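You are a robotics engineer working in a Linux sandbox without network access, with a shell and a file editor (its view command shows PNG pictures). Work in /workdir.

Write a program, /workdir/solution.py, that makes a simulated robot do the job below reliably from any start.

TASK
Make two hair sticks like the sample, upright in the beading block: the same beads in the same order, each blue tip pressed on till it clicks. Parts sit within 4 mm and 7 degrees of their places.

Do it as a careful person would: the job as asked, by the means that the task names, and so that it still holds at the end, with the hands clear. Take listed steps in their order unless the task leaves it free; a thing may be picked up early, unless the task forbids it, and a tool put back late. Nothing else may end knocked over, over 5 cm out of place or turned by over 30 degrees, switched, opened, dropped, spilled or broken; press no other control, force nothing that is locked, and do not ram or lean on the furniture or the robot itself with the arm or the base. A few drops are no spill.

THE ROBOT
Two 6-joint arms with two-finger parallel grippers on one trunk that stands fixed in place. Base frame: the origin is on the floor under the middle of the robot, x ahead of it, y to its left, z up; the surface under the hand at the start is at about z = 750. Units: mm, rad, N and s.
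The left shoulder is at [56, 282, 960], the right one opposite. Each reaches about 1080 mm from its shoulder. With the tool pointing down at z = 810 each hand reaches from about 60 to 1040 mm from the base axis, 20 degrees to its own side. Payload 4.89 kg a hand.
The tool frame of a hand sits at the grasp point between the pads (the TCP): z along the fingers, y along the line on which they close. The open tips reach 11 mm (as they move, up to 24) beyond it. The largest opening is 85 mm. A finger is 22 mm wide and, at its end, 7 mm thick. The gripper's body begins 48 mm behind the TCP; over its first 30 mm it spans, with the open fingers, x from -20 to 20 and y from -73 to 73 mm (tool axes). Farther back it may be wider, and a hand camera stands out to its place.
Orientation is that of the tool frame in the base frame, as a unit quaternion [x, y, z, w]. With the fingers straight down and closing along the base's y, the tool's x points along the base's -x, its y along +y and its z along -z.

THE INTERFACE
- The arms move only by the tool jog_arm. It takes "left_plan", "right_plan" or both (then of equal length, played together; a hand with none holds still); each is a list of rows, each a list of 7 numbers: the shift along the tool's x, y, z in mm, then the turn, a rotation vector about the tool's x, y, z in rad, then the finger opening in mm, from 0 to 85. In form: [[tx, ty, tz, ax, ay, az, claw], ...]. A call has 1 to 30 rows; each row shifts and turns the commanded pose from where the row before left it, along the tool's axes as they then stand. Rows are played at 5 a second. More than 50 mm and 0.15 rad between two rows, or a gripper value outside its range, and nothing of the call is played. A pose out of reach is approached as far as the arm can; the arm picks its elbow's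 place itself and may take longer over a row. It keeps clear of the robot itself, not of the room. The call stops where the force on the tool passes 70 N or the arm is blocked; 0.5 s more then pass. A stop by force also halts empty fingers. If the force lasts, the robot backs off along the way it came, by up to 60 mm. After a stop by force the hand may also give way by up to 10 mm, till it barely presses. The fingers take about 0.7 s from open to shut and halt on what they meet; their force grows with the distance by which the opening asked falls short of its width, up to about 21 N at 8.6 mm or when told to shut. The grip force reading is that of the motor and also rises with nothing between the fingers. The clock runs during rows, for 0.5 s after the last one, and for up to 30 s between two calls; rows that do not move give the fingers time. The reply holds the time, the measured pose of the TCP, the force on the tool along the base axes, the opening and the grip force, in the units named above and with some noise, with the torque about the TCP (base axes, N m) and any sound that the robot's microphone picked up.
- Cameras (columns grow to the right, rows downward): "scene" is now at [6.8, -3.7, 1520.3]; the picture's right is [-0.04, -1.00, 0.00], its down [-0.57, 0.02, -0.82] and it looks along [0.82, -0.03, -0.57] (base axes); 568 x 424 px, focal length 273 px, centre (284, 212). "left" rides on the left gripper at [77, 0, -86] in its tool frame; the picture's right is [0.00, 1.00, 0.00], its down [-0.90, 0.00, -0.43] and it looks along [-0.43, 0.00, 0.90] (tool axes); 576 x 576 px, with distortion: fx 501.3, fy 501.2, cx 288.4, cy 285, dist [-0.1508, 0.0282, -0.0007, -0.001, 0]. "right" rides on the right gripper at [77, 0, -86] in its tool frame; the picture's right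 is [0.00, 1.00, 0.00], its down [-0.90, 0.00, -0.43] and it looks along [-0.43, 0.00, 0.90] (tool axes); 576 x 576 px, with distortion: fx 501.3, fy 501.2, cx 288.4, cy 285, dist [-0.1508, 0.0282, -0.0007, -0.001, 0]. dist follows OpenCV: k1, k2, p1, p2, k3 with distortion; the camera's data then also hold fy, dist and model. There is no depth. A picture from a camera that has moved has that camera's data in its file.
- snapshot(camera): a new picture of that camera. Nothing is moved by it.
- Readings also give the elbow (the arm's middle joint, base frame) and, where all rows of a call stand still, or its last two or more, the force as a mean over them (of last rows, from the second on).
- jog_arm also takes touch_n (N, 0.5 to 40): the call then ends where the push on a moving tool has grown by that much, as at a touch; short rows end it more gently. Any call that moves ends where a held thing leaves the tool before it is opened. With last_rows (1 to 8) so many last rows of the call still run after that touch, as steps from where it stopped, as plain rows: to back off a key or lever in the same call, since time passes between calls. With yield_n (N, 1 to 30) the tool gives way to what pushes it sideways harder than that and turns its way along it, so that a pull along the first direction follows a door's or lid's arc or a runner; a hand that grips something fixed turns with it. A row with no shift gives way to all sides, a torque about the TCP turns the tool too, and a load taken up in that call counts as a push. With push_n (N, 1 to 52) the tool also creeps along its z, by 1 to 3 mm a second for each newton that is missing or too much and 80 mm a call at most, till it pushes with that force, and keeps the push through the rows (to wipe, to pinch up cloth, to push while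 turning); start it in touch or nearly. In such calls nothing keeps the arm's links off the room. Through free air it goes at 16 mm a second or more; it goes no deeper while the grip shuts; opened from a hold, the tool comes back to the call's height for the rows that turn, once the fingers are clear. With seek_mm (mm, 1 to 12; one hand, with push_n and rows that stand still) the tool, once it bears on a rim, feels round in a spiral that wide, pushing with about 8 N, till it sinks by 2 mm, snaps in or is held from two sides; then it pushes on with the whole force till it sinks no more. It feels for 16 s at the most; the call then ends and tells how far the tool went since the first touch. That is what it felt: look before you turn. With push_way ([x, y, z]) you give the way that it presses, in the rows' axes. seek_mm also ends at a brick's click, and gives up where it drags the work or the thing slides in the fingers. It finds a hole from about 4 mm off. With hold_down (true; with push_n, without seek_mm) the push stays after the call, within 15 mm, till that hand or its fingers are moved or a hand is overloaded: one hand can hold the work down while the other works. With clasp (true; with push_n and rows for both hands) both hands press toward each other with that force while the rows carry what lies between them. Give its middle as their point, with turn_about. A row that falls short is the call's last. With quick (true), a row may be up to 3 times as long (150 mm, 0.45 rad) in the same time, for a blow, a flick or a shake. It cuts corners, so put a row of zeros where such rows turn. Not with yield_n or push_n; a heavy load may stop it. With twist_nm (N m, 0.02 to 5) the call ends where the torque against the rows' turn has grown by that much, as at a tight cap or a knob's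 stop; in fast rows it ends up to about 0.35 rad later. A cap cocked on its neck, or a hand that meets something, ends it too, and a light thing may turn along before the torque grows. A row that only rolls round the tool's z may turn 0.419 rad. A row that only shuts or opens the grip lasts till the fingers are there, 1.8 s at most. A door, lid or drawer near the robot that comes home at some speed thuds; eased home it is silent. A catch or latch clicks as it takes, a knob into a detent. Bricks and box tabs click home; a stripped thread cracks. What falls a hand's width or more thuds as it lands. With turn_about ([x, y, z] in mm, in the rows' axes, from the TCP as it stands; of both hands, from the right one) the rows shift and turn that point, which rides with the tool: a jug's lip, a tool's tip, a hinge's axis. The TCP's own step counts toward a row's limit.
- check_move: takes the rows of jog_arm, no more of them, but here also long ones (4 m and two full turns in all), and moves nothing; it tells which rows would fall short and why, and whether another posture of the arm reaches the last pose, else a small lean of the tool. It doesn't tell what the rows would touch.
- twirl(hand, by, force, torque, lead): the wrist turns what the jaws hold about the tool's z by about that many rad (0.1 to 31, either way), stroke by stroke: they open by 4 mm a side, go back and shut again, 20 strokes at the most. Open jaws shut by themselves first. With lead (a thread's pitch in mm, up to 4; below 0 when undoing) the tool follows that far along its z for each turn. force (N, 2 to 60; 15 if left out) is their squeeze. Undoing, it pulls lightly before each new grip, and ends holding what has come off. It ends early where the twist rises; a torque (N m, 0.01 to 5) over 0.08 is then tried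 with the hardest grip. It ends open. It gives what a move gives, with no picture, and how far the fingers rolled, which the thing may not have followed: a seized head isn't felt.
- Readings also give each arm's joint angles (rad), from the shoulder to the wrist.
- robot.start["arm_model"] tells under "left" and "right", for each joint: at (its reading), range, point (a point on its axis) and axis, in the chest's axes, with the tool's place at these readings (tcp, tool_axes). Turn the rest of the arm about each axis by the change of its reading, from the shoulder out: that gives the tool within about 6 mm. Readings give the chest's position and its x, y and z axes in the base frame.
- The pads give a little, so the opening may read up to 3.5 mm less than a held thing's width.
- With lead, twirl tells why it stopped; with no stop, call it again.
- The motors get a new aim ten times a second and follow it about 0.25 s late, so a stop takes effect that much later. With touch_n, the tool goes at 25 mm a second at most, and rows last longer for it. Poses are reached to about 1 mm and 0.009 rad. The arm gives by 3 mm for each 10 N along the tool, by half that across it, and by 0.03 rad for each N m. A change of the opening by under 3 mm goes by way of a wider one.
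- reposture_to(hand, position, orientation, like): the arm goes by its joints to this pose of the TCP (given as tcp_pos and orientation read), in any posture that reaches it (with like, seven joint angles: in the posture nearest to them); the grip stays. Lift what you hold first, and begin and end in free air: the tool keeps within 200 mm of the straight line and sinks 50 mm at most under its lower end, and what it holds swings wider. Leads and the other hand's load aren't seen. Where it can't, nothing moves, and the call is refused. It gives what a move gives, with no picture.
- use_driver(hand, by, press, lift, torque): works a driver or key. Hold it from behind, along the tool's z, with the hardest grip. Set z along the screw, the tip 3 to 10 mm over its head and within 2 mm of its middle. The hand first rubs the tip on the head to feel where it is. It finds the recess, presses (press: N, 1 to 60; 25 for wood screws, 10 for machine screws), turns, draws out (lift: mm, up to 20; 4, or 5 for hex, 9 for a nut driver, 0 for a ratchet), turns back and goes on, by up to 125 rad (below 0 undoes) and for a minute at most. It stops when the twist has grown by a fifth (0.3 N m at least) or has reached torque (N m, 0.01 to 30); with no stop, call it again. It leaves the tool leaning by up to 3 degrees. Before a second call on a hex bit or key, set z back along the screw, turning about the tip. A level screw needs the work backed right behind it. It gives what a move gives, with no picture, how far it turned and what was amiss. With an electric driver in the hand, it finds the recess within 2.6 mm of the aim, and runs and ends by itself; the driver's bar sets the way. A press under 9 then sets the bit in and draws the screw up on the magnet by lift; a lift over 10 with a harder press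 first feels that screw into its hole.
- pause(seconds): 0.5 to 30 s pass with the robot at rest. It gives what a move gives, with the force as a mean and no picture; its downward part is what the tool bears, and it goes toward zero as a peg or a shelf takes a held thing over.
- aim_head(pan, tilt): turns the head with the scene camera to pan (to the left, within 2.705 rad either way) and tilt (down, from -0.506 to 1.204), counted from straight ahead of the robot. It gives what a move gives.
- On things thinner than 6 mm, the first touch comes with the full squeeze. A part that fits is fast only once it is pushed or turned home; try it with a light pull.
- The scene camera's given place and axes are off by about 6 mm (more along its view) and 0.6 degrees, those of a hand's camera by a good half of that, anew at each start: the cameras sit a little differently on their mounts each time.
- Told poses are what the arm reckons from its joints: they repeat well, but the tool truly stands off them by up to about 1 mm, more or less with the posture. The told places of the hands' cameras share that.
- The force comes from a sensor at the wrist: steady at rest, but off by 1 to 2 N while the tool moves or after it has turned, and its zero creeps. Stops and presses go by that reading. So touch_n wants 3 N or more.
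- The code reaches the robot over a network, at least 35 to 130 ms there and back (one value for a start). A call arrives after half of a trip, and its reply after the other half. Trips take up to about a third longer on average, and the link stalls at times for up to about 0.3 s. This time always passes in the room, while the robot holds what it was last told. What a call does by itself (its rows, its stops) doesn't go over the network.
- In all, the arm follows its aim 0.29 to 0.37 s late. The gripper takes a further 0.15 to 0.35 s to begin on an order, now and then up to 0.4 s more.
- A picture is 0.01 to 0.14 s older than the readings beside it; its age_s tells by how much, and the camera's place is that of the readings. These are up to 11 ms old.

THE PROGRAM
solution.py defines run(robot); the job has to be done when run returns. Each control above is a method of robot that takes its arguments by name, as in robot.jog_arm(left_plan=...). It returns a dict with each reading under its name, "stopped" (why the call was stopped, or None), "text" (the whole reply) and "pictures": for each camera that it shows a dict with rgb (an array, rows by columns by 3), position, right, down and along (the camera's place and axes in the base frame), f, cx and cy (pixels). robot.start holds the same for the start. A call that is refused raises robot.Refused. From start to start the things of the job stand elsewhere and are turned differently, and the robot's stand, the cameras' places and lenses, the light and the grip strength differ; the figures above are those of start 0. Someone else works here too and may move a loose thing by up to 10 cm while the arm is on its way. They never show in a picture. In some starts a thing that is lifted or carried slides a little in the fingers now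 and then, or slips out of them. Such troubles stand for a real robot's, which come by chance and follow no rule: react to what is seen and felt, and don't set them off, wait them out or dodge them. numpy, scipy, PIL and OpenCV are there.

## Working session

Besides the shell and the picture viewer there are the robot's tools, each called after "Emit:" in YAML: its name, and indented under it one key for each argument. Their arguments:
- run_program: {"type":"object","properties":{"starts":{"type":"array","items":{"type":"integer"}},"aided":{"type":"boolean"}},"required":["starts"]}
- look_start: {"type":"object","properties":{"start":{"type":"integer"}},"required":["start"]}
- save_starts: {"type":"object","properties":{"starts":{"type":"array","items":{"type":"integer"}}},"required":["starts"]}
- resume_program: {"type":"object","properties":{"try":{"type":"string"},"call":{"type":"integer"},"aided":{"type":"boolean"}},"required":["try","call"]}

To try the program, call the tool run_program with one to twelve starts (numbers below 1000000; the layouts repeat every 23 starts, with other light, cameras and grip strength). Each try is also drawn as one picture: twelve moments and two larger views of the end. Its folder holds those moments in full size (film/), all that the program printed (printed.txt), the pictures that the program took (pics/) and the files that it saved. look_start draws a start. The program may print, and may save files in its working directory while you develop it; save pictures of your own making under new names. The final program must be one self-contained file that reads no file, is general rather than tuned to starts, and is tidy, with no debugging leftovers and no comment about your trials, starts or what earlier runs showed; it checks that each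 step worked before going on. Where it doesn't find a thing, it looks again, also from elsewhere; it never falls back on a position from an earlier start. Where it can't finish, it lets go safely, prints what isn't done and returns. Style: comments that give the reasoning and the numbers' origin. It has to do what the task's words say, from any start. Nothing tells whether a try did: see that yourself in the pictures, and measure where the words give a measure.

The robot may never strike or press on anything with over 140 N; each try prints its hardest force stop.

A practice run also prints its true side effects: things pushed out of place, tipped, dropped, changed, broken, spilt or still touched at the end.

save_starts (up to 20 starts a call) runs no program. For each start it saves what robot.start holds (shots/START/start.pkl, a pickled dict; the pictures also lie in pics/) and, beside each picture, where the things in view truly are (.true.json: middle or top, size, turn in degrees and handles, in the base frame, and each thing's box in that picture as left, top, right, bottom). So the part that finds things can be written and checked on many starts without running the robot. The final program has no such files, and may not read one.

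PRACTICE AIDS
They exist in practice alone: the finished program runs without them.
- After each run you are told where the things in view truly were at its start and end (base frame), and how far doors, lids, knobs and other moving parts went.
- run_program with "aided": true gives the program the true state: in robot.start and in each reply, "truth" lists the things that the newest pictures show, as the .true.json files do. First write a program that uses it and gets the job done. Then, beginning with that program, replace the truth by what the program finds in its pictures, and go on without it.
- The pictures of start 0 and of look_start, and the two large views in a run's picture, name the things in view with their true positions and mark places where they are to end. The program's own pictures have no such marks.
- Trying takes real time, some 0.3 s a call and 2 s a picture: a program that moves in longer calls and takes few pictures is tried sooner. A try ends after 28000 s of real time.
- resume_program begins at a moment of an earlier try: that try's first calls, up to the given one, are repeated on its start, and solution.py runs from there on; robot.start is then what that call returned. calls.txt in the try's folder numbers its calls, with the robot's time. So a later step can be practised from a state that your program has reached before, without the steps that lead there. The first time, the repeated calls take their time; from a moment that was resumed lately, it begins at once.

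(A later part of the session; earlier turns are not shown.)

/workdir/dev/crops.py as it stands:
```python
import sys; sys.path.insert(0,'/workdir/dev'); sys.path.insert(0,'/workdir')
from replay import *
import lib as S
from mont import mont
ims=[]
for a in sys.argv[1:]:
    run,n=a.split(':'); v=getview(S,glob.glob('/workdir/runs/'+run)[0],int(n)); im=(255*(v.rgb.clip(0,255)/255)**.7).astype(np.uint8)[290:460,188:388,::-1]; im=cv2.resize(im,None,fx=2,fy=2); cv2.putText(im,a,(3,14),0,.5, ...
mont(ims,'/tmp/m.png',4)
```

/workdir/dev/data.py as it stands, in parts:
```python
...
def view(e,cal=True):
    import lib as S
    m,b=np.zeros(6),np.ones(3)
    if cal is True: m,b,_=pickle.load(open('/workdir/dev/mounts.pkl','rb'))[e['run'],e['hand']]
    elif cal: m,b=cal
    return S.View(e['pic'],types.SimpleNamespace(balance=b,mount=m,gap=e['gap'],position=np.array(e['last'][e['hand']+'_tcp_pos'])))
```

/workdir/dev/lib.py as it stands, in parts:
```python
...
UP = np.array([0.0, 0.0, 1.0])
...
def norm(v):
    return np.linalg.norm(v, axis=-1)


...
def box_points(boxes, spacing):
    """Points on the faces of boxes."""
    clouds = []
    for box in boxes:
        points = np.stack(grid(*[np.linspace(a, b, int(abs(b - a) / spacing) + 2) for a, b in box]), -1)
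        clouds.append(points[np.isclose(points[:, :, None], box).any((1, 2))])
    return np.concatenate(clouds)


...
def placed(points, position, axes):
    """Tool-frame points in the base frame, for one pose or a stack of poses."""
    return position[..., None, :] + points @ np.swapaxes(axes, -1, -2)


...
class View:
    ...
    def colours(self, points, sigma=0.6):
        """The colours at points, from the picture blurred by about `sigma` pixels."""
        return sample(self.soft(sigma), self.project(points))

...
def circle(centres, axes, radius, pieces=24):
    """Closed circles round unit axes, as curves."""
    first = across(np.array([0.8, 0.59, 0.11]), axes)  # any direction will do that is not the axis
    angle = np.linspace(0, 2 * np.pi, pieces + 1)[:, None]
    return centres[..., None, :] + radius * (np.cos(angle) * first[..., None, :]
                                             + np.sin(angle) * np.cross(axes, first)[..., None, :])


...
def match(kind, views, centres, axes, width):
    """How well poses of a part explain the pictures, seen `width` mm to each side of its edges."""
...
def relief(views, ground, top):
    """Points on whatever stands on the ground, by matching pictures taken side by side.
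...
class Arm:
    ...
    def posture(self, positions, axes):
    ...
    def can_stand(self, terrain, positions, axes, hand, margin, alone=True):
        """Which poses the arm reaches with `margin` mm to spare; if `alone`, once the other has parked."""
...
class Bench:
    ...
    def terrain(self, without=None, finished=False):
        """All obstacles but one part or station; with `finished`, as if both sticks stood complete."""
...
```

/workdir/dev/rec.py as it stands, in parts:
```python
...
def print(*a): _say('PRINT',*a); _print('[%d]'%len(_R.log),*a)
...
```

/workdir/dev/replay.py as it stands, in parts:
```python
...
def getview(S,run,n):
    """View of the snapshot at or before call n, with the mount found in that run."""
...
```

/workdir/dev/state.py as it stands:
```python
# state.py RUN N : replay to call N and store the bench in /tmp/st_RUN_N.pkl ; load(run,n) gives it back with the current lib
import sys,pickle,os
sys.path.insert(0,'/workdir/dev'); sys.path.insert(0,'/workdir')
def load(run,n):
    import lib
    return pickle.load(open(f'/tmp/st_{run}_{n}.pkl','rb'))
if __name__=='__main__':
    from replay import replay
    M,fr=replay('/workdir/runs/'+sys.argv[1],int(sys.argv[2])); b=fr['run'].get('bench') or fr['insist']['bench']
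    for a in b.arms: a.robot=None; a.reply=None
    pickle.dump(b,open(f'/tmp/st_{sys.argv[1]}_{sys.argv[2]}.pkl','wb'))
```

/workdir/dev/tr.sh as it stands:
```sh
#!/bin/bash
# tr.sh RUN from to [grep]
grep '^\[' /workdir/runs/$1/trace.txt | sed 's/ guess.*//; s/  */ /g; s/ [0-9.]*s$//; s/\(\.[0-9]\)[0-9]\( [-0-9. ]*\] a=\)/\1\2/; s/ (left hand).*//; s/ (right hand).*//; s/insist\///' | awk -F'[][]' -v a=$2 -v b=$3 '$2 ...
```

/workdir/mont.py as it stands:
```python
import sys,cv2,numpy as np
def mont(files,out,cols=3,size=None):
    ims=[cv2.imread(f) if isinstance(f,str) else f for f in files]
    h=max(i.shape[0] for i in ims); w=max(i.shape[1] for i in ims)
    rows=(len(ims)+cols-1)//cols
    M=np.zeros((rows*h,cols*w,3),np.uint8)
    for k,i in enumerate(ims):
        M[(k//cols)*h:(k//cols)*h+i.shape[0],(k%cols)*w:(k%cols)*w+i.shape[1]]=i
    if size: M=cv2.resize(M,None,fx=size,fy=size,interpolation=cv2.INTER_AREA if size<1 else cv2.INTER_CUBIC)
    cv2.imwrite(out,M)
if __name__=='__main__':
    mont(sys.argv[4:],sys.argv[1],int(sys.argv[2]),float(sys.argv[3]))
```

View /tmp/m.png

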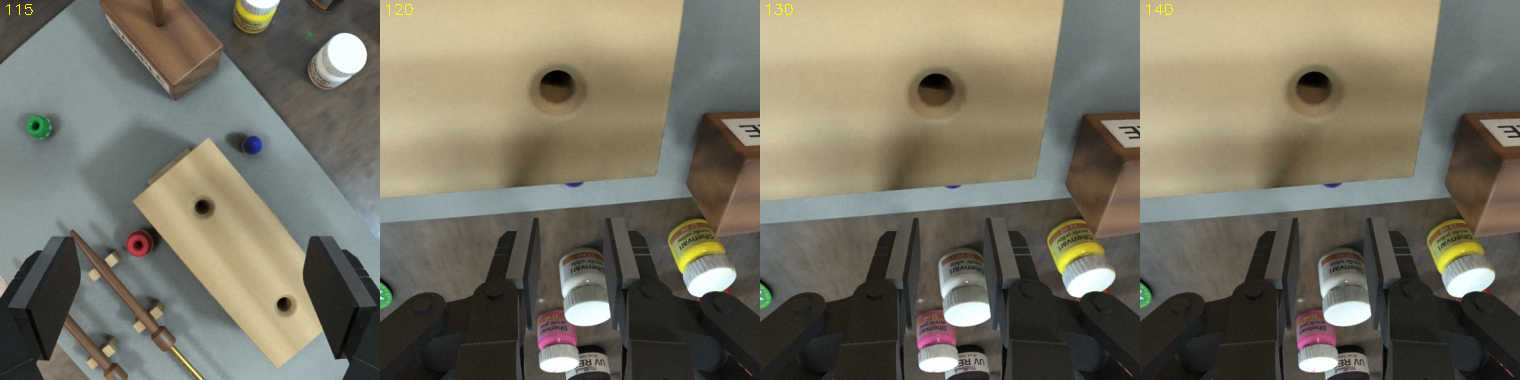

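```bash
cd /workdir && cat > dev/tmap.py <<'E'
import sys,numpy as np,cv2
sys.path.insert(0,'/workdir')
from mont import mont
def tmap(h,c,R=110,z=2,gain=3,pts=None):
    i,j=int(c[0]-200),int(c[1]+800)
    w=h[i-R:i+R,j-R:j+R][::-1,::-1]
    im=cv2.applyColorMap(np.clip((w-748)*gain,0,255).astype(np.uint8),cv2.COLORMAP_TURBO); im=cv2.resize(im,None,fx=z,fy=z,interpolation=0)
    cv2.circle(im,(z*R,z*R),z*9,(255,255,255))
    for p in ([] if pts is None else pts): cv2.circle(im,(int(z*(R-(p[1]-c[1]))),int(z*(R-(p[0]-c[0])))),1,(255,255,255))
    return im
E
cat > /tmp/t.py <<'E'
import sys; sys.path.insert(0,'/workdir/dev')
from state import load
from lib import *
from tmap import *
np.set_printoptions(precision=2,suppress=True)
b=load('015_start20',402); p=min(b.loose,key=lambda p:norm(p.centre-(763,-280,757)))
ims=[tmap(b.terrain(without=p).heights,p.centre,55,4,12)]
b=load('015_start12',262); a=b.arms[0]; T=b.terrain(); pos,ax=a.aim
print(pos,ax[:,2],a.roll)
for dz in range(0,200,20):
    q=(pos+dz*UP)[None]; P=a.posture(q,ax[None]); print(dz,P.reachable,P.stretch,P.roll,[a.can_stand(T,q,ax[None],a.bulk,m)[0] for m in (1,4,8,12)])
ims.append(tmap(T.heights,pos,220,1,1.2,placed(a.bulk,pos,ax)))
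mont(ims,'/tmp/t.png',2)
E
python3 /tmp/t.py; python3 dev/show.py 015_start12 250 262 | grep -v snap | cut -c1-100
```

```text
[907.93 130.71 821.92] [-0.18 -0.4  -0.9 ] 1.192
0 [ True] [807.92] [1.19] [np.True_, np.True_, np.True_, np.True_]
20 [False] [810.53] [1.19] [np.False_, np.False_, np.False_, np.False_]
40 [False] [813.63] [1.19] [np.False_, np.False_, np.False_, np.False_]
60 [False] [817.21] [1.19] [np.False_, np.False_, np.False_, np.False_]
80 [False] [821.26] [1.19] [np.False_, np.False_, np.False_, np.False_]
100 [False] [825.78] [1.19] [np.False_, np.False_, np.False_, np.False_]
120 [False] [830.75] [1.19] [np.False_, np.False_, np.False_, np.False_]
140 [False] [836.17] [1.19] [np.False_, np.False_, np.False_, np.False_]
160 [False] [842.03] [1.19] [np.False_, np.False_, np.False_, np.False_]
180 [False] [848.32] [1.19] [np.False_, np.False_, np.False_, np.False_]
250 561 photograph/travel l 25 [818.9, 158.2, 967.0] F [-0.3, 0.8, -0.6] gap 84.8  
252 563 photograph/travel l 6 [925.6, 219.8, 967.3] F [-0.3, 1.0, 0.0] gap 84.8  
254 565 photograph/travel l 6 [925.8, 96.0, 968.4] F [-0.2, 1.0, -0.5] gap 84.8  
256 575 set_claw/settle l 2 [925.8, 96.1, 968.2] F [0.1, 1.7, -0.2] gap 27.2  
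257 579 take_hold/travel l 17 [908.2, 130.5, 821.8] F [0.6, -0.9, 1.6] gap 27.2  
259 582 take_hold/line l 8 [908.3, 130.6, 791.3] F [0.2, 0.1, 0.1] gap 27.2  
260 584 take_hold/line l 5 [908.2, 130.5, 786.0] F [-0.1, 0.1, 0.3] gap 27.2  
261 585 set_claw/settle l 2 [908.2, 130.5, 786.0] F [-0.2, 0.1, 0.3] gap 14.0  
262 587 pick/line l 4 [908.6, 130.5, 822.0] F [-0.4, -0.1, -0.5] gap 14.0  
```

View /tmp/t.png

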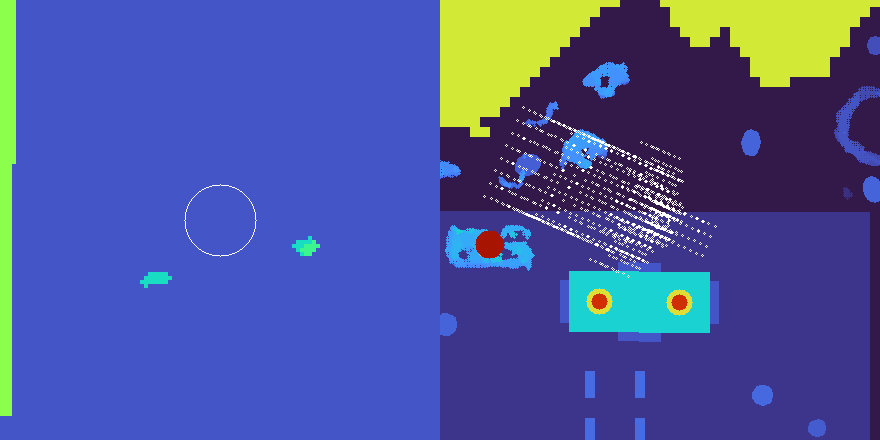

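```bash
cd /workdir && cat > /tmp/t.py <<'E'
import sys; sys.path.insert(0,'/workdir/dev')
from state import load
import lib as S, inspect as I
from lib import *
from tmap import *
from replay import getview
b=load('015_start20',402)
views=[getview(S,'/workdir/runs/015_start20',n) for n in (398,400,402)]
src=I.getsource(relief).replace("        clouds.append(","        DBG.append((view.colours(on_table),height,costs.min(0),bare,sure,cell))\n        clouds.append(")
S.DBG=[]; exec(src,S.__dict__); pts=S.relief(views,b.jig,820)
ims=[]; sl=np.s_[100:220,100:220]
for rgb,h,c,bare,sure,cell in S.DBG[:2]:
    cm=lambda x:cv2.applyColorMap(np.clip(np.nan_to_num(x),0,255).astype(np.uint8),cv2.COLORMAP_TURBO)
    ims+=[cv2.resize(x[sl],None,fx=2.5,fy=2.5,interpolation=0) for x in (rgb.clip(0,255).astype(np.uint8)[...,::-1],cm((h-746)*14),cm(c/bare*200),cm(bare*2000),cm(sure*255))]
print(cell)
mont(ims,'/tmp/t.png',5)
E
python3 /tmp/t.py
```

```text
0.7836656850314233
```

View /tmp/t.png

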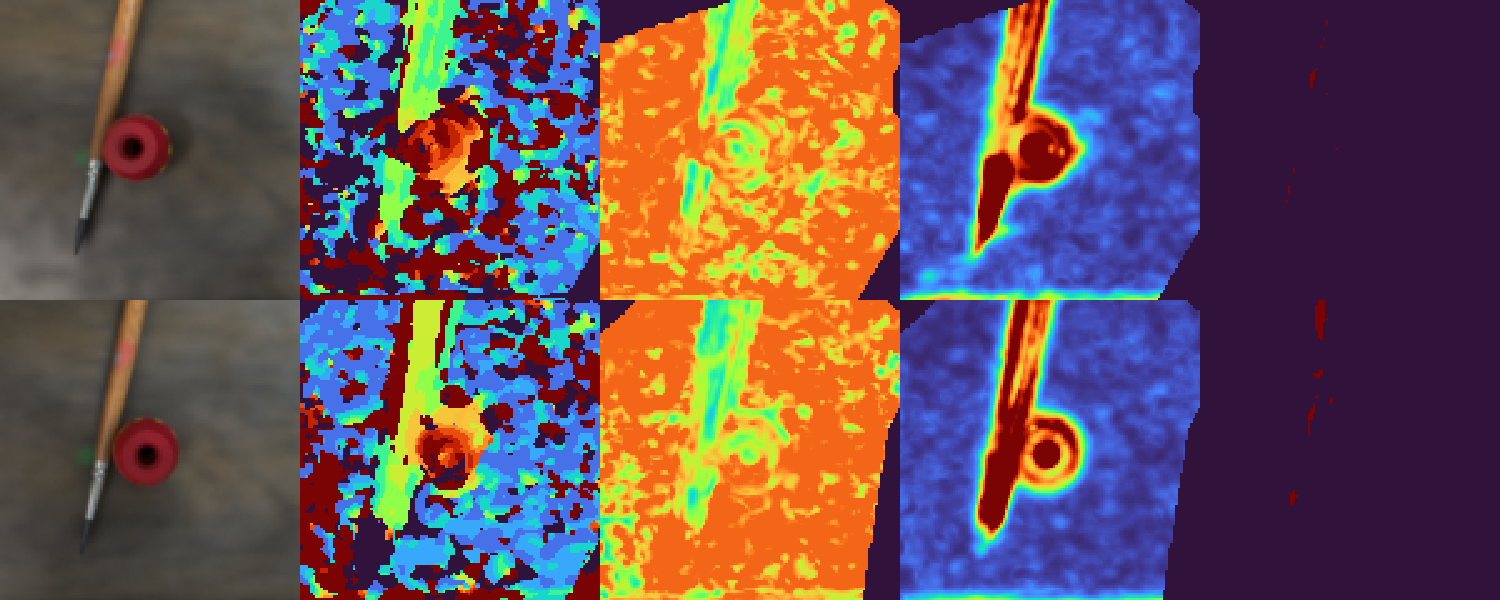

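```bash
cd /workdir && cat > dev/slides.py <<'E'
import re,glob,sys,numpy as np
np.set_printoptions(precision=1,suppress=True)
arr=lambda s:np.array(s.split(),float)
for run in sorted(sum([glob.glob('/workdir/runs/'+a) for a in sys.argv[1:]],[])):
    n=0;first=False
    for l in open(run+'/trace.txt'):
        if m:=re.search(r'plan_grasp .*final=(\w+) held=\[[^\]]*\] \[([^\]]*)\]',l): axis=arr(m[2])
        if m:=re.search(r'refind (.*) c=',l): kind=m[1]
        if m:=re.search(r'pick gap=(\S+) held=\[([^\]]*)\]',l): c=arr(m[2]); n+=1; a0=axis
        if m:=re.match(r'\[(\d+)\] fit_held (.*) c=\[([^\]]*)\] a=\[([^\]]*)\]',l):
            d=arr(m[3])-c; up=a0; fw=np.array([-up[2],0,up[0]]); ang=np.degrees(np.arccos(np.clip(arr(m[4])@a0/np.linalg.norm(arr(m[4]))/np.linalg.norm(a0),-1,1)))
            if abs(d@fw)>2 or abs(d@up)>3.2 or ang>9: print(run[-11:],m[1],'#%d'%n,m[2],'from',c[[0,2]],'fw %.1f up %.1f turn %.0f'%(d@fw,d@up,ang)); c=arr(m[3]); a0=arr(m[4])
        if 'PRINT' in l and ('left the tool' in l or 'slipped' in l): print(run[-11:],l[:5],'#%d'%n,'SLIP',kind,c[[0,2]],re.findall(r'row \d+',l))
E
python3 dev/slides.py '014*' '015*'; dev/tr.sh 015_start4 335 400 | cut -c1-150;  python3 dev/show.py 015_start4 pics 0.45 338 340 343 346 359 363
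```

```text
/014_start0 344 #8 green bead from [-5.5 19.4] fw -2.1 up -0.7 turn 1
/014_start1 252 #5 red bead from [-6.  20.1] fw -2.8 up 0.1 turn 2
/014_start1 [280] #6 SLIP white bead [-8.2 22. ] ['row 1']
/014_start1 369 #9 yellow bead from [-7.  20.7] fw -3.3 up -0.2 turn 6
/014_start1 482 #12 white bead from [-8.1 21.4] fw 3.8 up -10.8 turn 15
/014_start1 544 #14 yellow bead from [-6.3 20.8] fw -3.3 up -1.1 turn 3
014_start10 289 #6 white bead from [-7.1 21.2] fw 4.9 up -6.6 turn 29
014_start10 294 #6 white bead from [-7.3 29.4] fw 1.0 up 4.6 turn 28
014_start20 331 #7 red bead from [-6. 20.] fw -4.2 up -2.5 turn 1
014_start20 438 #10 yellow bead from [-6.9 22. ] fw 5.0 up -3.9 turn 4
014_start20 526 #12 red bead from [-6.2 19.9] fw -3.4 up 3.8 turn 27
014_start20 582 #13 white bead from [-7. 21.] fw 2.4 up -0.2 turn 2
014_start20 649 #15 yellow bead from [-8.  20.6] fw 2.1 up -0.1 turn 1
/014_start9 [187] #3 SLIP stick [ 7.9 33.3] []
/014_start9 516 #12 red bead from [-6.6 19.8] fw -2.3 up -1.8 turn 4
/014_start9 579 #14 green bead from [ 7.6 22.4] fw 2.0 up -1.3 turn 1
015_start11 [138] #2 SLIP stick [14. 33.] ['row 1']
015_start11 196 #4 red bead from [-6.3 19.5] fw -5.4 up 0.7 turn 2
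015_start11 309 #7 yellow bead from [-7.2 20.1] fw -3.5 up -0.3 turn 1
015_start11 389 #9 red bead from [-6.2 19.5] fw -6.8 up -1.8 turn 2
015_start11 438 #10 white bead from [-7.  21.3] fw -1.5 up 3.5 turn 4
015_start11 471 #11 green bead from [-6.3 19.8] fw -4.1 up 0.6 turn 2
/015_start2 [195] #4 SLIP red bead [-5.9 19.8] ['row 11']
/015_start2 220 #5 red bead from [-5.6 20.2] fw -7.2 up -0.9 turn 2
/015_start2 283 #7 green bead from [-5.9 20. ] fw -5.6 up -1.4 turn 4
/015_start2 400 #10 red bead from [-6.1 19.8] fw -3.4 up -0.1 turn 2
/015_start2 [460] #12 SLIP green bead [-5. 20.] ['row 22']
015_start20 297 #7 green bead from [-6.4 20.1] fw -4.6 up -1.5 turn 2
015_start20 414 #10 red bead from [-5.9 19.9] fw -12.6 up 3.5 turn 45
015_start20 425 #10 red bead from [-15.7  11.3] fw 0.5 up -1.2 turn 54
015_start20 [428] #10 SLIP red bead [-16.7  12.2] []
/015_start3 232 #5 red bead from [-6.  19.8] fw -5.2 up 0.1 turn 1
/015_start3 446 #11 white bead from [-8.3 21.5] fw 4.4 up 2.0 turn 1
/015_start3 479 #12 green bead from [-5.7 19.7] fw -4.1 up -0.9 turn 1
/015_start3 512 #13 yellow bead from [-6.9 20.7] fw -7.7 up 0.4 turn 3
/015_start4 434 #10 red bead from [-6.4 19.5] fw -7.2 up -1.0 turn 1
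/015_start4 665 #14 blue tip from [-6.7 19.8] fw -0.4 up 0.1 turn 24
/015_start4 668 #14 blue tip from [-6.9 19.5] fw 0.3 up -0.5 turn 21
/015_start5 349 #6 yellow bead from [-7.2 21.5] fw 3.8 up -1.8 turn 1
/015_start6 245 #5 white bead from [-8.2 20.9] fw 2.2 up 2.5 turn 2
/015_start7 166 #3 stick from [13.4 32. ] fw -2.2 up -1.2 turn 1
/015_start7 479 #12 yellow bead from [-7.  20.5] fw -2.4 up 0.5 turn 1
/015_start8 183 #3 red bead from [-6.3 19.4] fw -6.0 up 0.2 turn 2
/015_start8 245 #5 green bead from [-6.1 19.9] fw -4.5 up 0.1 turn 1
/015_start8 425 #10 green bead from [-5.8 19.8] fw -2.9 up -0.5 turn 2
[335] lower -0.73 F=[0.3 0.1 0.3] stopped=None
[352] press_home False
[353] fit_held blue tip c=[-2.9 0.48 19.34] a=[ 0.7 0.01 -0.71] cl=2.24 cr=0.00 ERR=[-0.2 0.4 -1. ] tilt 3/15
[354] HEARD make_sticks/add/put_in_place/let_go/set_claw/settle/play ['heard: thud']
[363] fit_upright_tip blue tip c=[874.7 113.35 924.15] a=[0. 0. 1.] cl=1.35 cr=0.00 ERR=[ 31.7 237.3 164.2] tilt 0/0
[363] has_arrived False
[363] PRINT Trying again: the blue tip is not seen in its place.
[369] fit_upright_tip blue tip c=[877.6 114.13 923.37] a=[0. 0. 1.] cl=1.30 cr=0.00 ERR=[ 34.7 238.1 163.4] tilt 0/0
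[369] has_arrived False
[375] examine blue tip c=[724.8 35.97 767.5 ] a=[0. 0. 1.] cl=1.90 cr=0.88 ERR=[-0.1 -0. 0.5] tilt 0/0
[375] plan_grasp left p=[723.25 38.92 785.59] z=[ 0.21 -0.38 -0.9 ] y=[-0.88 -0.48 0. ] open=25.91794871794872 final=True held=[-4.9 0. 17.74] [ 0.44 
[378] refind blue tip c=[724.7 36.46 767.5 ] a=[0. 0. 1.] cl=2.56 cr=0.95 ERR=[-0.2 0.5 0.5] tilt 0/0
[381] pick gap=14.1 held=[-4.55 -0. 17.58]
[386] fit_pin (pin c=[877.6 112.7 930.78] a=[0.03 0.02 1. ] cl=1.53 cr=0.00; yellow bead c=[876.96 113.52 920.71] a=[0.03 0.02 1. ] cl=3.21 cr=0.00 ER
[386] sight_mouth [877.8 112.79 934.78]
[386] fit_held blue tip c=[-4.2 -0.3 17.57] a=[ 0.42 0.01 -0.91] cl=2.78 cr=0.00 ERR=[-0.1 -0.4 -0.4] tilt 1/0
[389] fit_held blue tip c=[-4.1 -0.26 17.51] a=[ 0.4 0.01 -0.92] cl=2.92 cr=0.00 ERR=[-0.4 -0.2 -0.1] tilt 3/0
[389] line_up ([877.8 112.79 934.78]; 11.00)
[390] lower -0.76 F=[ 0.8 -1.5 0.1] stopped=None
[398] HEARD make_sticks/add/put_in_place/press_on/press_home/line/play ['heard: snap']
```

View /tmp/m.png

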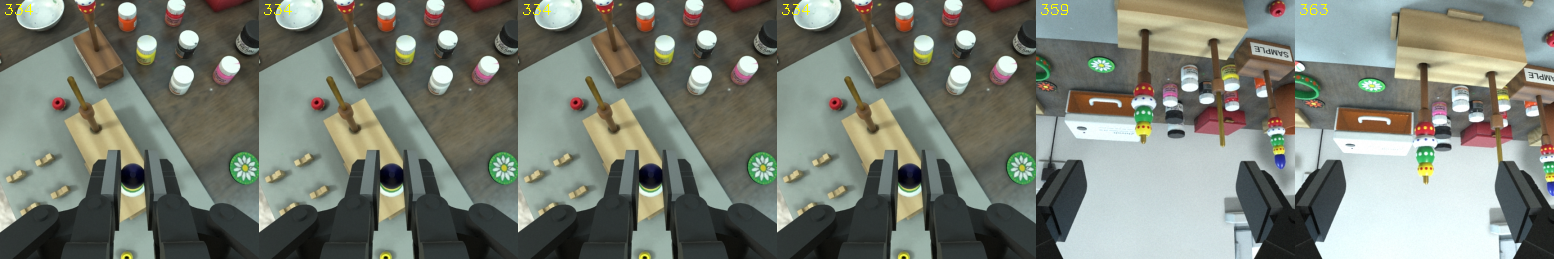

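```bash
cd /workdir && dev/tr.sh 015_start4 318 335 | cut -c1-210; python3 dev/show.py 015_start4 332 354 | cut -c1-100 | sed 's/press_home.line//'; dev/tr.sh 015_start4 655 690 | cut -c1-160; python3 dev/crops.py 015_start4:331 015_start4:334 015_start4:353 015_start4:389 015_start4:665 015_start4:668 015_start4:671 015_start3:512
```

```text
[320] examine blue tip c=[931.4 39.0 767.5 ] a=[0. 0. 1.] cl=2.00 cr=0.90 ERR=[-0.6 0. 0.5] tilt 0/0
[320] plan_grasp right p=[925.89 32.12 785.28] z=[ 0.42 0.52 -0.74] y=[ 0.78 -0.62 0. ] open=25.91794871794872 final=True held=[-5.33 -0. 19.13] [ 0.67 0. -0.74]
[323] refind blue tip c=[931.7 39.01 767.5 ] a=[0. 0. 1.] cl=2.22 cr=0.90 ERR=[-0.2 0. 0.5] tilt 0/0
[326] pick gap=14.1 held=[-4.73 -0. 19.3 ]
[331] fit_pin (pin c=[878.0 108.87 931.46] a=[ 0.03 -0.01 1. ] cl=1.66 cr=0.00; yellow bead c=[877.82 108.93 921.3 ] a=[ 0.03 -0.01 1. ] cl=3.41 cr=0.00 ERR=[-0.2 -0.1 0.3] tilt 2/1)
[331] sight_mouth [878.13 108.84 935.46]
[331] fit_held blue tip c=[-4.8 0.3 19.04] a=[ 0.67 0. -0.74] cl=2.39 cr=0.00 ERR=[ 0.2 0.3 -0.7] tilt 0/0
[334] fit_held blue tip c=[-4.5 0.29 18.89] a=[ 0.68 -0.01 -0.74] cl=2.72 cr=0.00 ERR=[-0.1 0.1 0.3] tilt 1/0
[334] line_up ([878.13 108.84 935.46]; 11.00)
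[335] lower -0.73 F=[0.3 0.1 0.3] stopped=None
332 729 line_up/line r 5 [872.9, 101.6, 973.3] F [0.6, -0.4, -0.4] gap 14.1  
333 730 line_up/line r 3 [873.0, 101.3, 965.4] F [-0.3, 0.1, 0.3] gap 14.1  
334 snap right
335 732 lower/line r 3 [873.2, 101.4, 962.8] F [0.3, 0.1, 0.3] gap 14.1  
336 733  r 2 [872.9, 101.7, 961.2] F [0.6, -0.3, 0.0] gap 14.1  
337 735  r 2 [872.8, 101.6, 960.8] F [0.2, -0.1, 3.5] gap 14.1  
338 736  r 2 [873.7, 101.4, 960.7] F [0.2, -0.3, 5.0] gap 14.1  
339 737  r 2 [873.6, 101.3, 960.6] F [0.5, -0.1, 6.7] gap 14.1  
340 738  r 2 [873.3, 101.2, 960.4] F [0.2, -0.2, 9.6] gap 14.1  
341 739  r 2 [873.2, 101.1, 960.3] F [-0.1, -0.3, 11.2] gap 14.1  
342 741  r 2 [874.0, 101.5, 960.3] F [0.5, 0.3, 13.5] gap 14.1  
343 742  r 2 [874.0, 101.4, 960.1] F [0.3, 0.1, 14.8] gap 14.1  
344 743  r 2 [873.9, 101.3, 959.8] F [0.2, 0.1, 16.3] gap 14.1  
345 744  r 2 [873.9, 101.1, 959.5] F [0.5, -0.5, 18.9] gap 14.1  
346 745  r 2 [873.5, 101.5, 958.2] F [0.4, -0.4, 19.4] gap 14.1  
347 747  r 2 [874.2, 99.0, 953.6] F [0.8, -5.1, 13.4] gap 13.6  
348 748  r 2 [874.2, 98.2, 951.3] F [-1.7, -7.5, 13.2] gap 13.6  
349 749  r 2 [874.5, 98.2, 951.1] F [-1.3, -7.3, 15.2] gap 13.6  
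350 750  r 2 [874.2, 98.2, 950.9] F [-1.1, -7.0, 17.7] gap 13.6  
351 751  r 2 [874.3, 98.4, 950.8] F [-2.7, -7.6, 19.3] gap 13.6  
352 752  r 1 [875.0, 97.4, 951.4] F [-0.7, -3.8, 3.9] gap 13.6  
353 snap right
354 755 set_claw/settle r 2 [874.7, 96.8, 951.7] F [0.6, 0.1, -0.3] gap 25.3  ['heard: thud']
[657] pick gap=13.6 held=[-6.66 -0. 19.82]
[662] fit_pin (pin c=[875.1 189.88 931.6 ] a=[ 0.01 -0. 1. ] cl=1.84 cr=0.00; yellow bead c=[875.36 189.96 921.14] a=[ 0.01 -0. 1. ] cl=3.66 cr=0.00 ERR=[-0.6 -
[662] sight_mouth [875.21 189.87 935.6 ]
[662] fit_held blue tip c=[-6.9 -0.46 19.94] a=[ 0.65 0. -0.76] cl=1.79 cr=0.00 ERR=[-0.5 0.5 0.2] tilt 1/0
[665] fit_held blue tip c=[-6.8 -0.22 19.48] a=[ 0.91 0.07 -0.41] cl=2.40 cr=0.00 ERR=[ 0. 0.7 -0.5] tilt 24/0
[668] fit_held blue tip c=[-7.2 -0.25 19.96] a=[ 0.72 -0.07 -0.69] cl=1.46 cr=0.00 ERR=[-0.4 -0.1 -0.8] tilt 21/24
[671] fit_held blue tip c=[-6.9 -0.44 20.13] a=[ 0.72 -0.08 -0.69] cl=2.43 cr=0.00 ERR=[-0.2 0.4 -0.5] tilt 1/6
[671] line_up ([875.21 189.87 935.6 ]; 11.00)
[672] lower -2.02 F=[-0.1 0.1 -1.3] stopped=None
[682] HEARD make_sticks/add/put_in_place/press_on/press_home/line/play ['heard: snap']
[685] press_home True
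```

View /tmp/m.png

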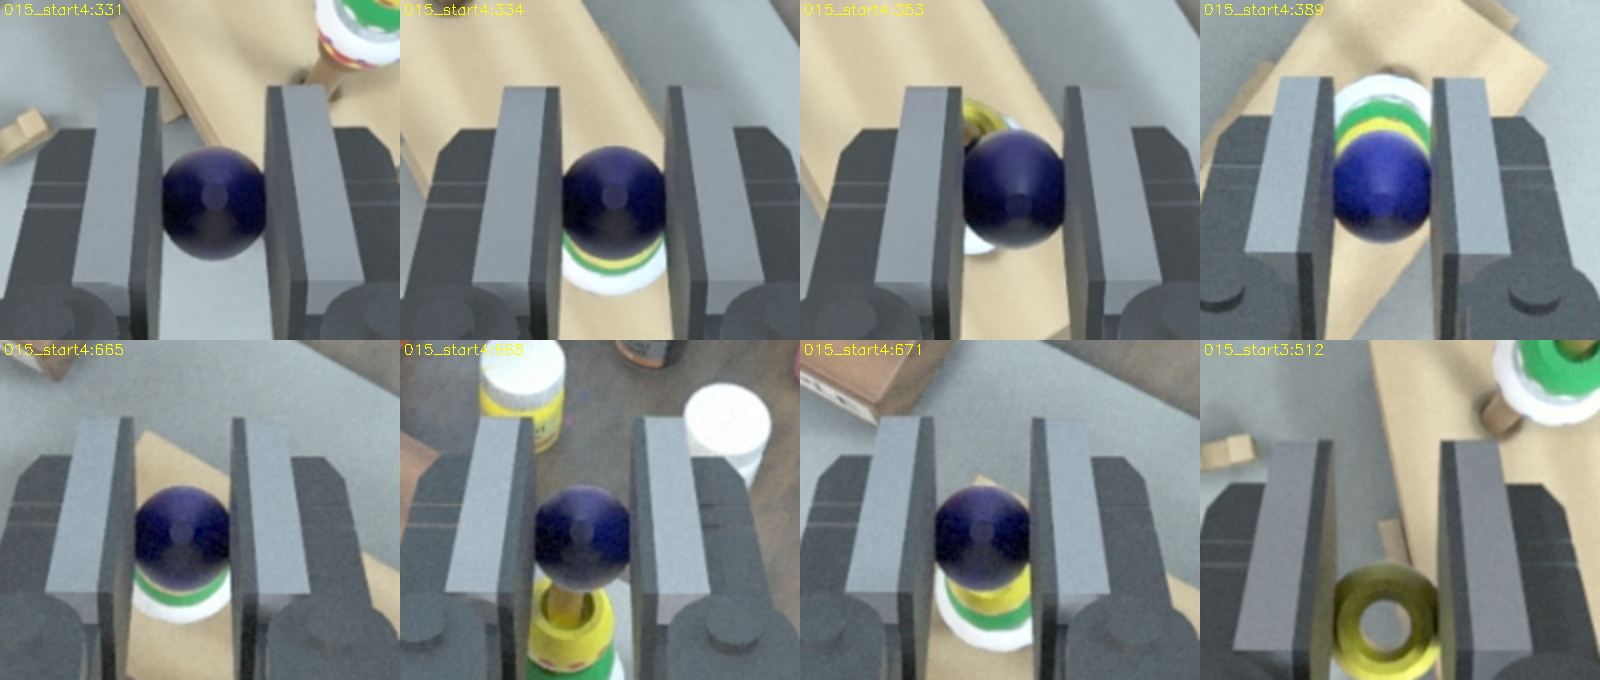

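```bash
cd /workdir; ls; wc -l src/*.py; cat build.sh; cat src/a_head.py src/b_hand.py
```

```text
build.sh
dev
mont.py
pics
runs
shots
solution.py
src
start0
t1.py
  108 src/a_head.py
   56 src/b_hand.py
  161 src/c_view.py
   77 src/d_block.py
  394 src/e_parts.py
   92 src/f_terrain.py
  277 src/g_arm.py
  192 src/h_plan.py
  285 src/i_bench.py
  323 src/j_job.py
 1965 total
#!/bin/bash
# lib.py = the program proper; solution.py gets the dev files given as arguments appended
cd /workdir && cat src/*.py > dev/lib.py && if [ "$1" != lib ]; then cat src/*.py "$@" > solution.py; fi
"""Make two beaded hair sticks like the sample, upright in the beading block.

1. Find the block, and calibrate each hand camera on the block's two holes.
2. Photograph the table: loose parts, the sample's order of beads, what stands about.
3. Stand the sticks in the holes, thread the beads, press the tips on till they snap.
4. Check both sticks against the sample.

The pins lie at the edge of the arms' reach, so the tool nearly always leans.
Every grasp is chosen together with the pose in which the thing is put in
place. One arm works while the other waits at its side.

Units are mm, rad and N, in the base frame unless said otherwise. A pose is a
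position and a 3 x 3 matrix whose columns are the tool's axes.
"""
import copy
import itertools
from dataclasses import dataclass, field, replace
from functools import cached_property

import cv2
import numpy as np
from scipy.optimize import least_squares
from scipy.spatial import KDTree
from scipy.spatial.transform import Rotation

UP = np.array([0.0, 0.0, 1.0])
DEG = np.pi / 180

# ---------------------------------------------------------------------------
# The things' sizes, measured in close pictures. Their places are always seen.
# ---------------------------------------------------------------------------
TABLE_Z = 750.0
BOARD_Z = TABLE_Z + 8
BLOCK_Z = BOARD_Z + 52
HOLE_PITCH = 80.0
HOLE_DEPTH = 44.0
HOLE_RIMS = [(7.0, 0.0), (4.6, 3.0)]  # radius and depth of the countersink's two edges

# Along a stick, from its wooden point to the end of its brass pin.
COLLAR_END = 110.0
STICK_LENGTH = 169.0
STACK_Z = BLOCK_Z - HOLE_DEPTH + COLLAR_END  # where a standing stick's first bead rests
PIN_Z = BLOCK_Z - HOLE_DEPTH + STICK_LENGTH


class Setback(Exception):
    """A step did not work out. The caller may look again and retry."""


class Missing(Setback):
    """A part is nowhere to be found, so retrying is of no use."""


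# ---------------------------------------------------------------------------
# Geometry. Most functions take single vectors as well as stacks of them.
# ---------------------------------------------------------------------------
def norm(v):
    return np.linalg.norm(v, axis=-1)


def unit(v):
    v = np.asarray(v, float)
    return v / np.maximum(norm(v), 1e-9)[..., None]


def dot(a, b):
    return (a * b).sum(-1)


def across(v, axis):
    """The unit vector nearest to v that is square to a unit axis."""
    return unit(v - dot(v, axis)[..., None] * axis)


def heading(angle):
    return np.stack([np.cos(angle), np.sin(angle), np.zeros_like(angle)], -1)


def at_height(point, z):
    return np.array([point[0], point[1], z], float)


def turn(rotvec):
    return Rotation.from_rotvec(rotvec).as_matrix()


def rotvec(matrix):
    return Rotation.from_matrix(matrix).as_rotvec()


def tool_axes(closing, lean):
    """Tool axes with the fingers closing along `closing`.

    At lean 0 the fingers point as far down as they can. A positive lean brings
    the camera above the fingers, a negative one under the hand.
    """
    down = across(-UP, closing)
    lean = np.asarray(lean)[..., None]
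    z = np.cos(lean) * down + np.sin(lean) * np.cross(closing, down)
    y = np.broadcast_to(closing, z.shape)
    return np.stack([np.cross(y, z), y, z], -1)


def grid(*values):
    """All combinations of the values, as one flat array for each argument."""
    return [m.ravel() for m in np.meshgrid(*values, indexing="ij")]


# ---------------------------------------------------------------------------
# The hand's shape, in the tool frame
# ---------------------------------------------------------------------------
OPEN = 85.0
SLACK = 12.0  # how much wider than a part the fingers open round it
PAD_HALF_WIDTH = 11.0
CAMERA_PLACE = np.array([77.0, 0.0, -86.0])
CAMERA_AXES = unit([[0, 1, 0], [-0.902, 0, -0.431], [-0.431, 0, 0.902]])  # right, down, along


def finger_reach(gap):
    """How far the fingers end beyond the TCP: 11 open, 24 shut, on a 57.5 mm link."""
    return np.sqrt(57.5 ** 2 - (gap / 2 - 5.7) ** 2) - 33.0


def hand_boxes(gap):
    """Boxes (x, y and z range) round the fingertips, and round the rest of the hand."""
    end, inner = finger_reach(gap), gap / 2

    def pair(half_width, thickness, start, stop):
        return [((-half_width, half_width), (side * inner, side * (inner + thickness)),
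                 (end - start, end - stop)) for side in (1, -1)]

    tips = pair(PAD_HALF_WIDTH, 7.5, 38, 0) + pair(8, 14, 38, 5)  # pads, their backing
    wide = 62 + 0.14 * gap  # across the knuckles
    rest = pair(20, 16, 62, 37)  # inner links
    rest += pair(14, min(37, wide - inner), 52, 40) + pair(14, min(46, wide - inner), 68, 52)  # outer links
    rest += [((-14, 14), (-wide, wide), (-80, end - 68)),  # knuckles
             ((-20, 20), (-44, 44), (-80, end - 62)),  # palm
             ((-55, 42), (-44, 44), (-150, -80)),  # motor housing
             ((40, 98), (-16, 16), (-125, -80)),  # camera on its bracket
             ((-48, 48), (-48, 48), (-290, -150))]  # last wrist link
    return tips, rest


def box_points(boxes, spacing):
    """Points on the faces of boxes."""
    clouds = []
    for box in boxes:
        points = np.stack(grid(*[np.linspace(a, b, int(abs(b - a) / spacing) + 2) for a, b in box]), -1)
        clouds.append(points[np.isclose(points[:, :, None], box).any((1, 2))])
    return np.concatenate(clouds)


def hand_points(*gaps, fingertips=True):
    """Points all over the hand, with the fingers at each of some gaps."""
    boxes = [hand_boxes(gap) for gap in gaps]
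    clouds = [box_points(rest, 16) for _, rest in boxes] + [box_points(tips, 10) for tips, _ in boxes if fingertips]
    return np.unique(np.concatenate(clouds), axis=0)


def placed(points, position, axes):
    """Tool-frame points in the base frame, for one pose or a stack of poses."""
    return position[..., None, :] + points @ np.swapaxes(axes, -1, -2)
```

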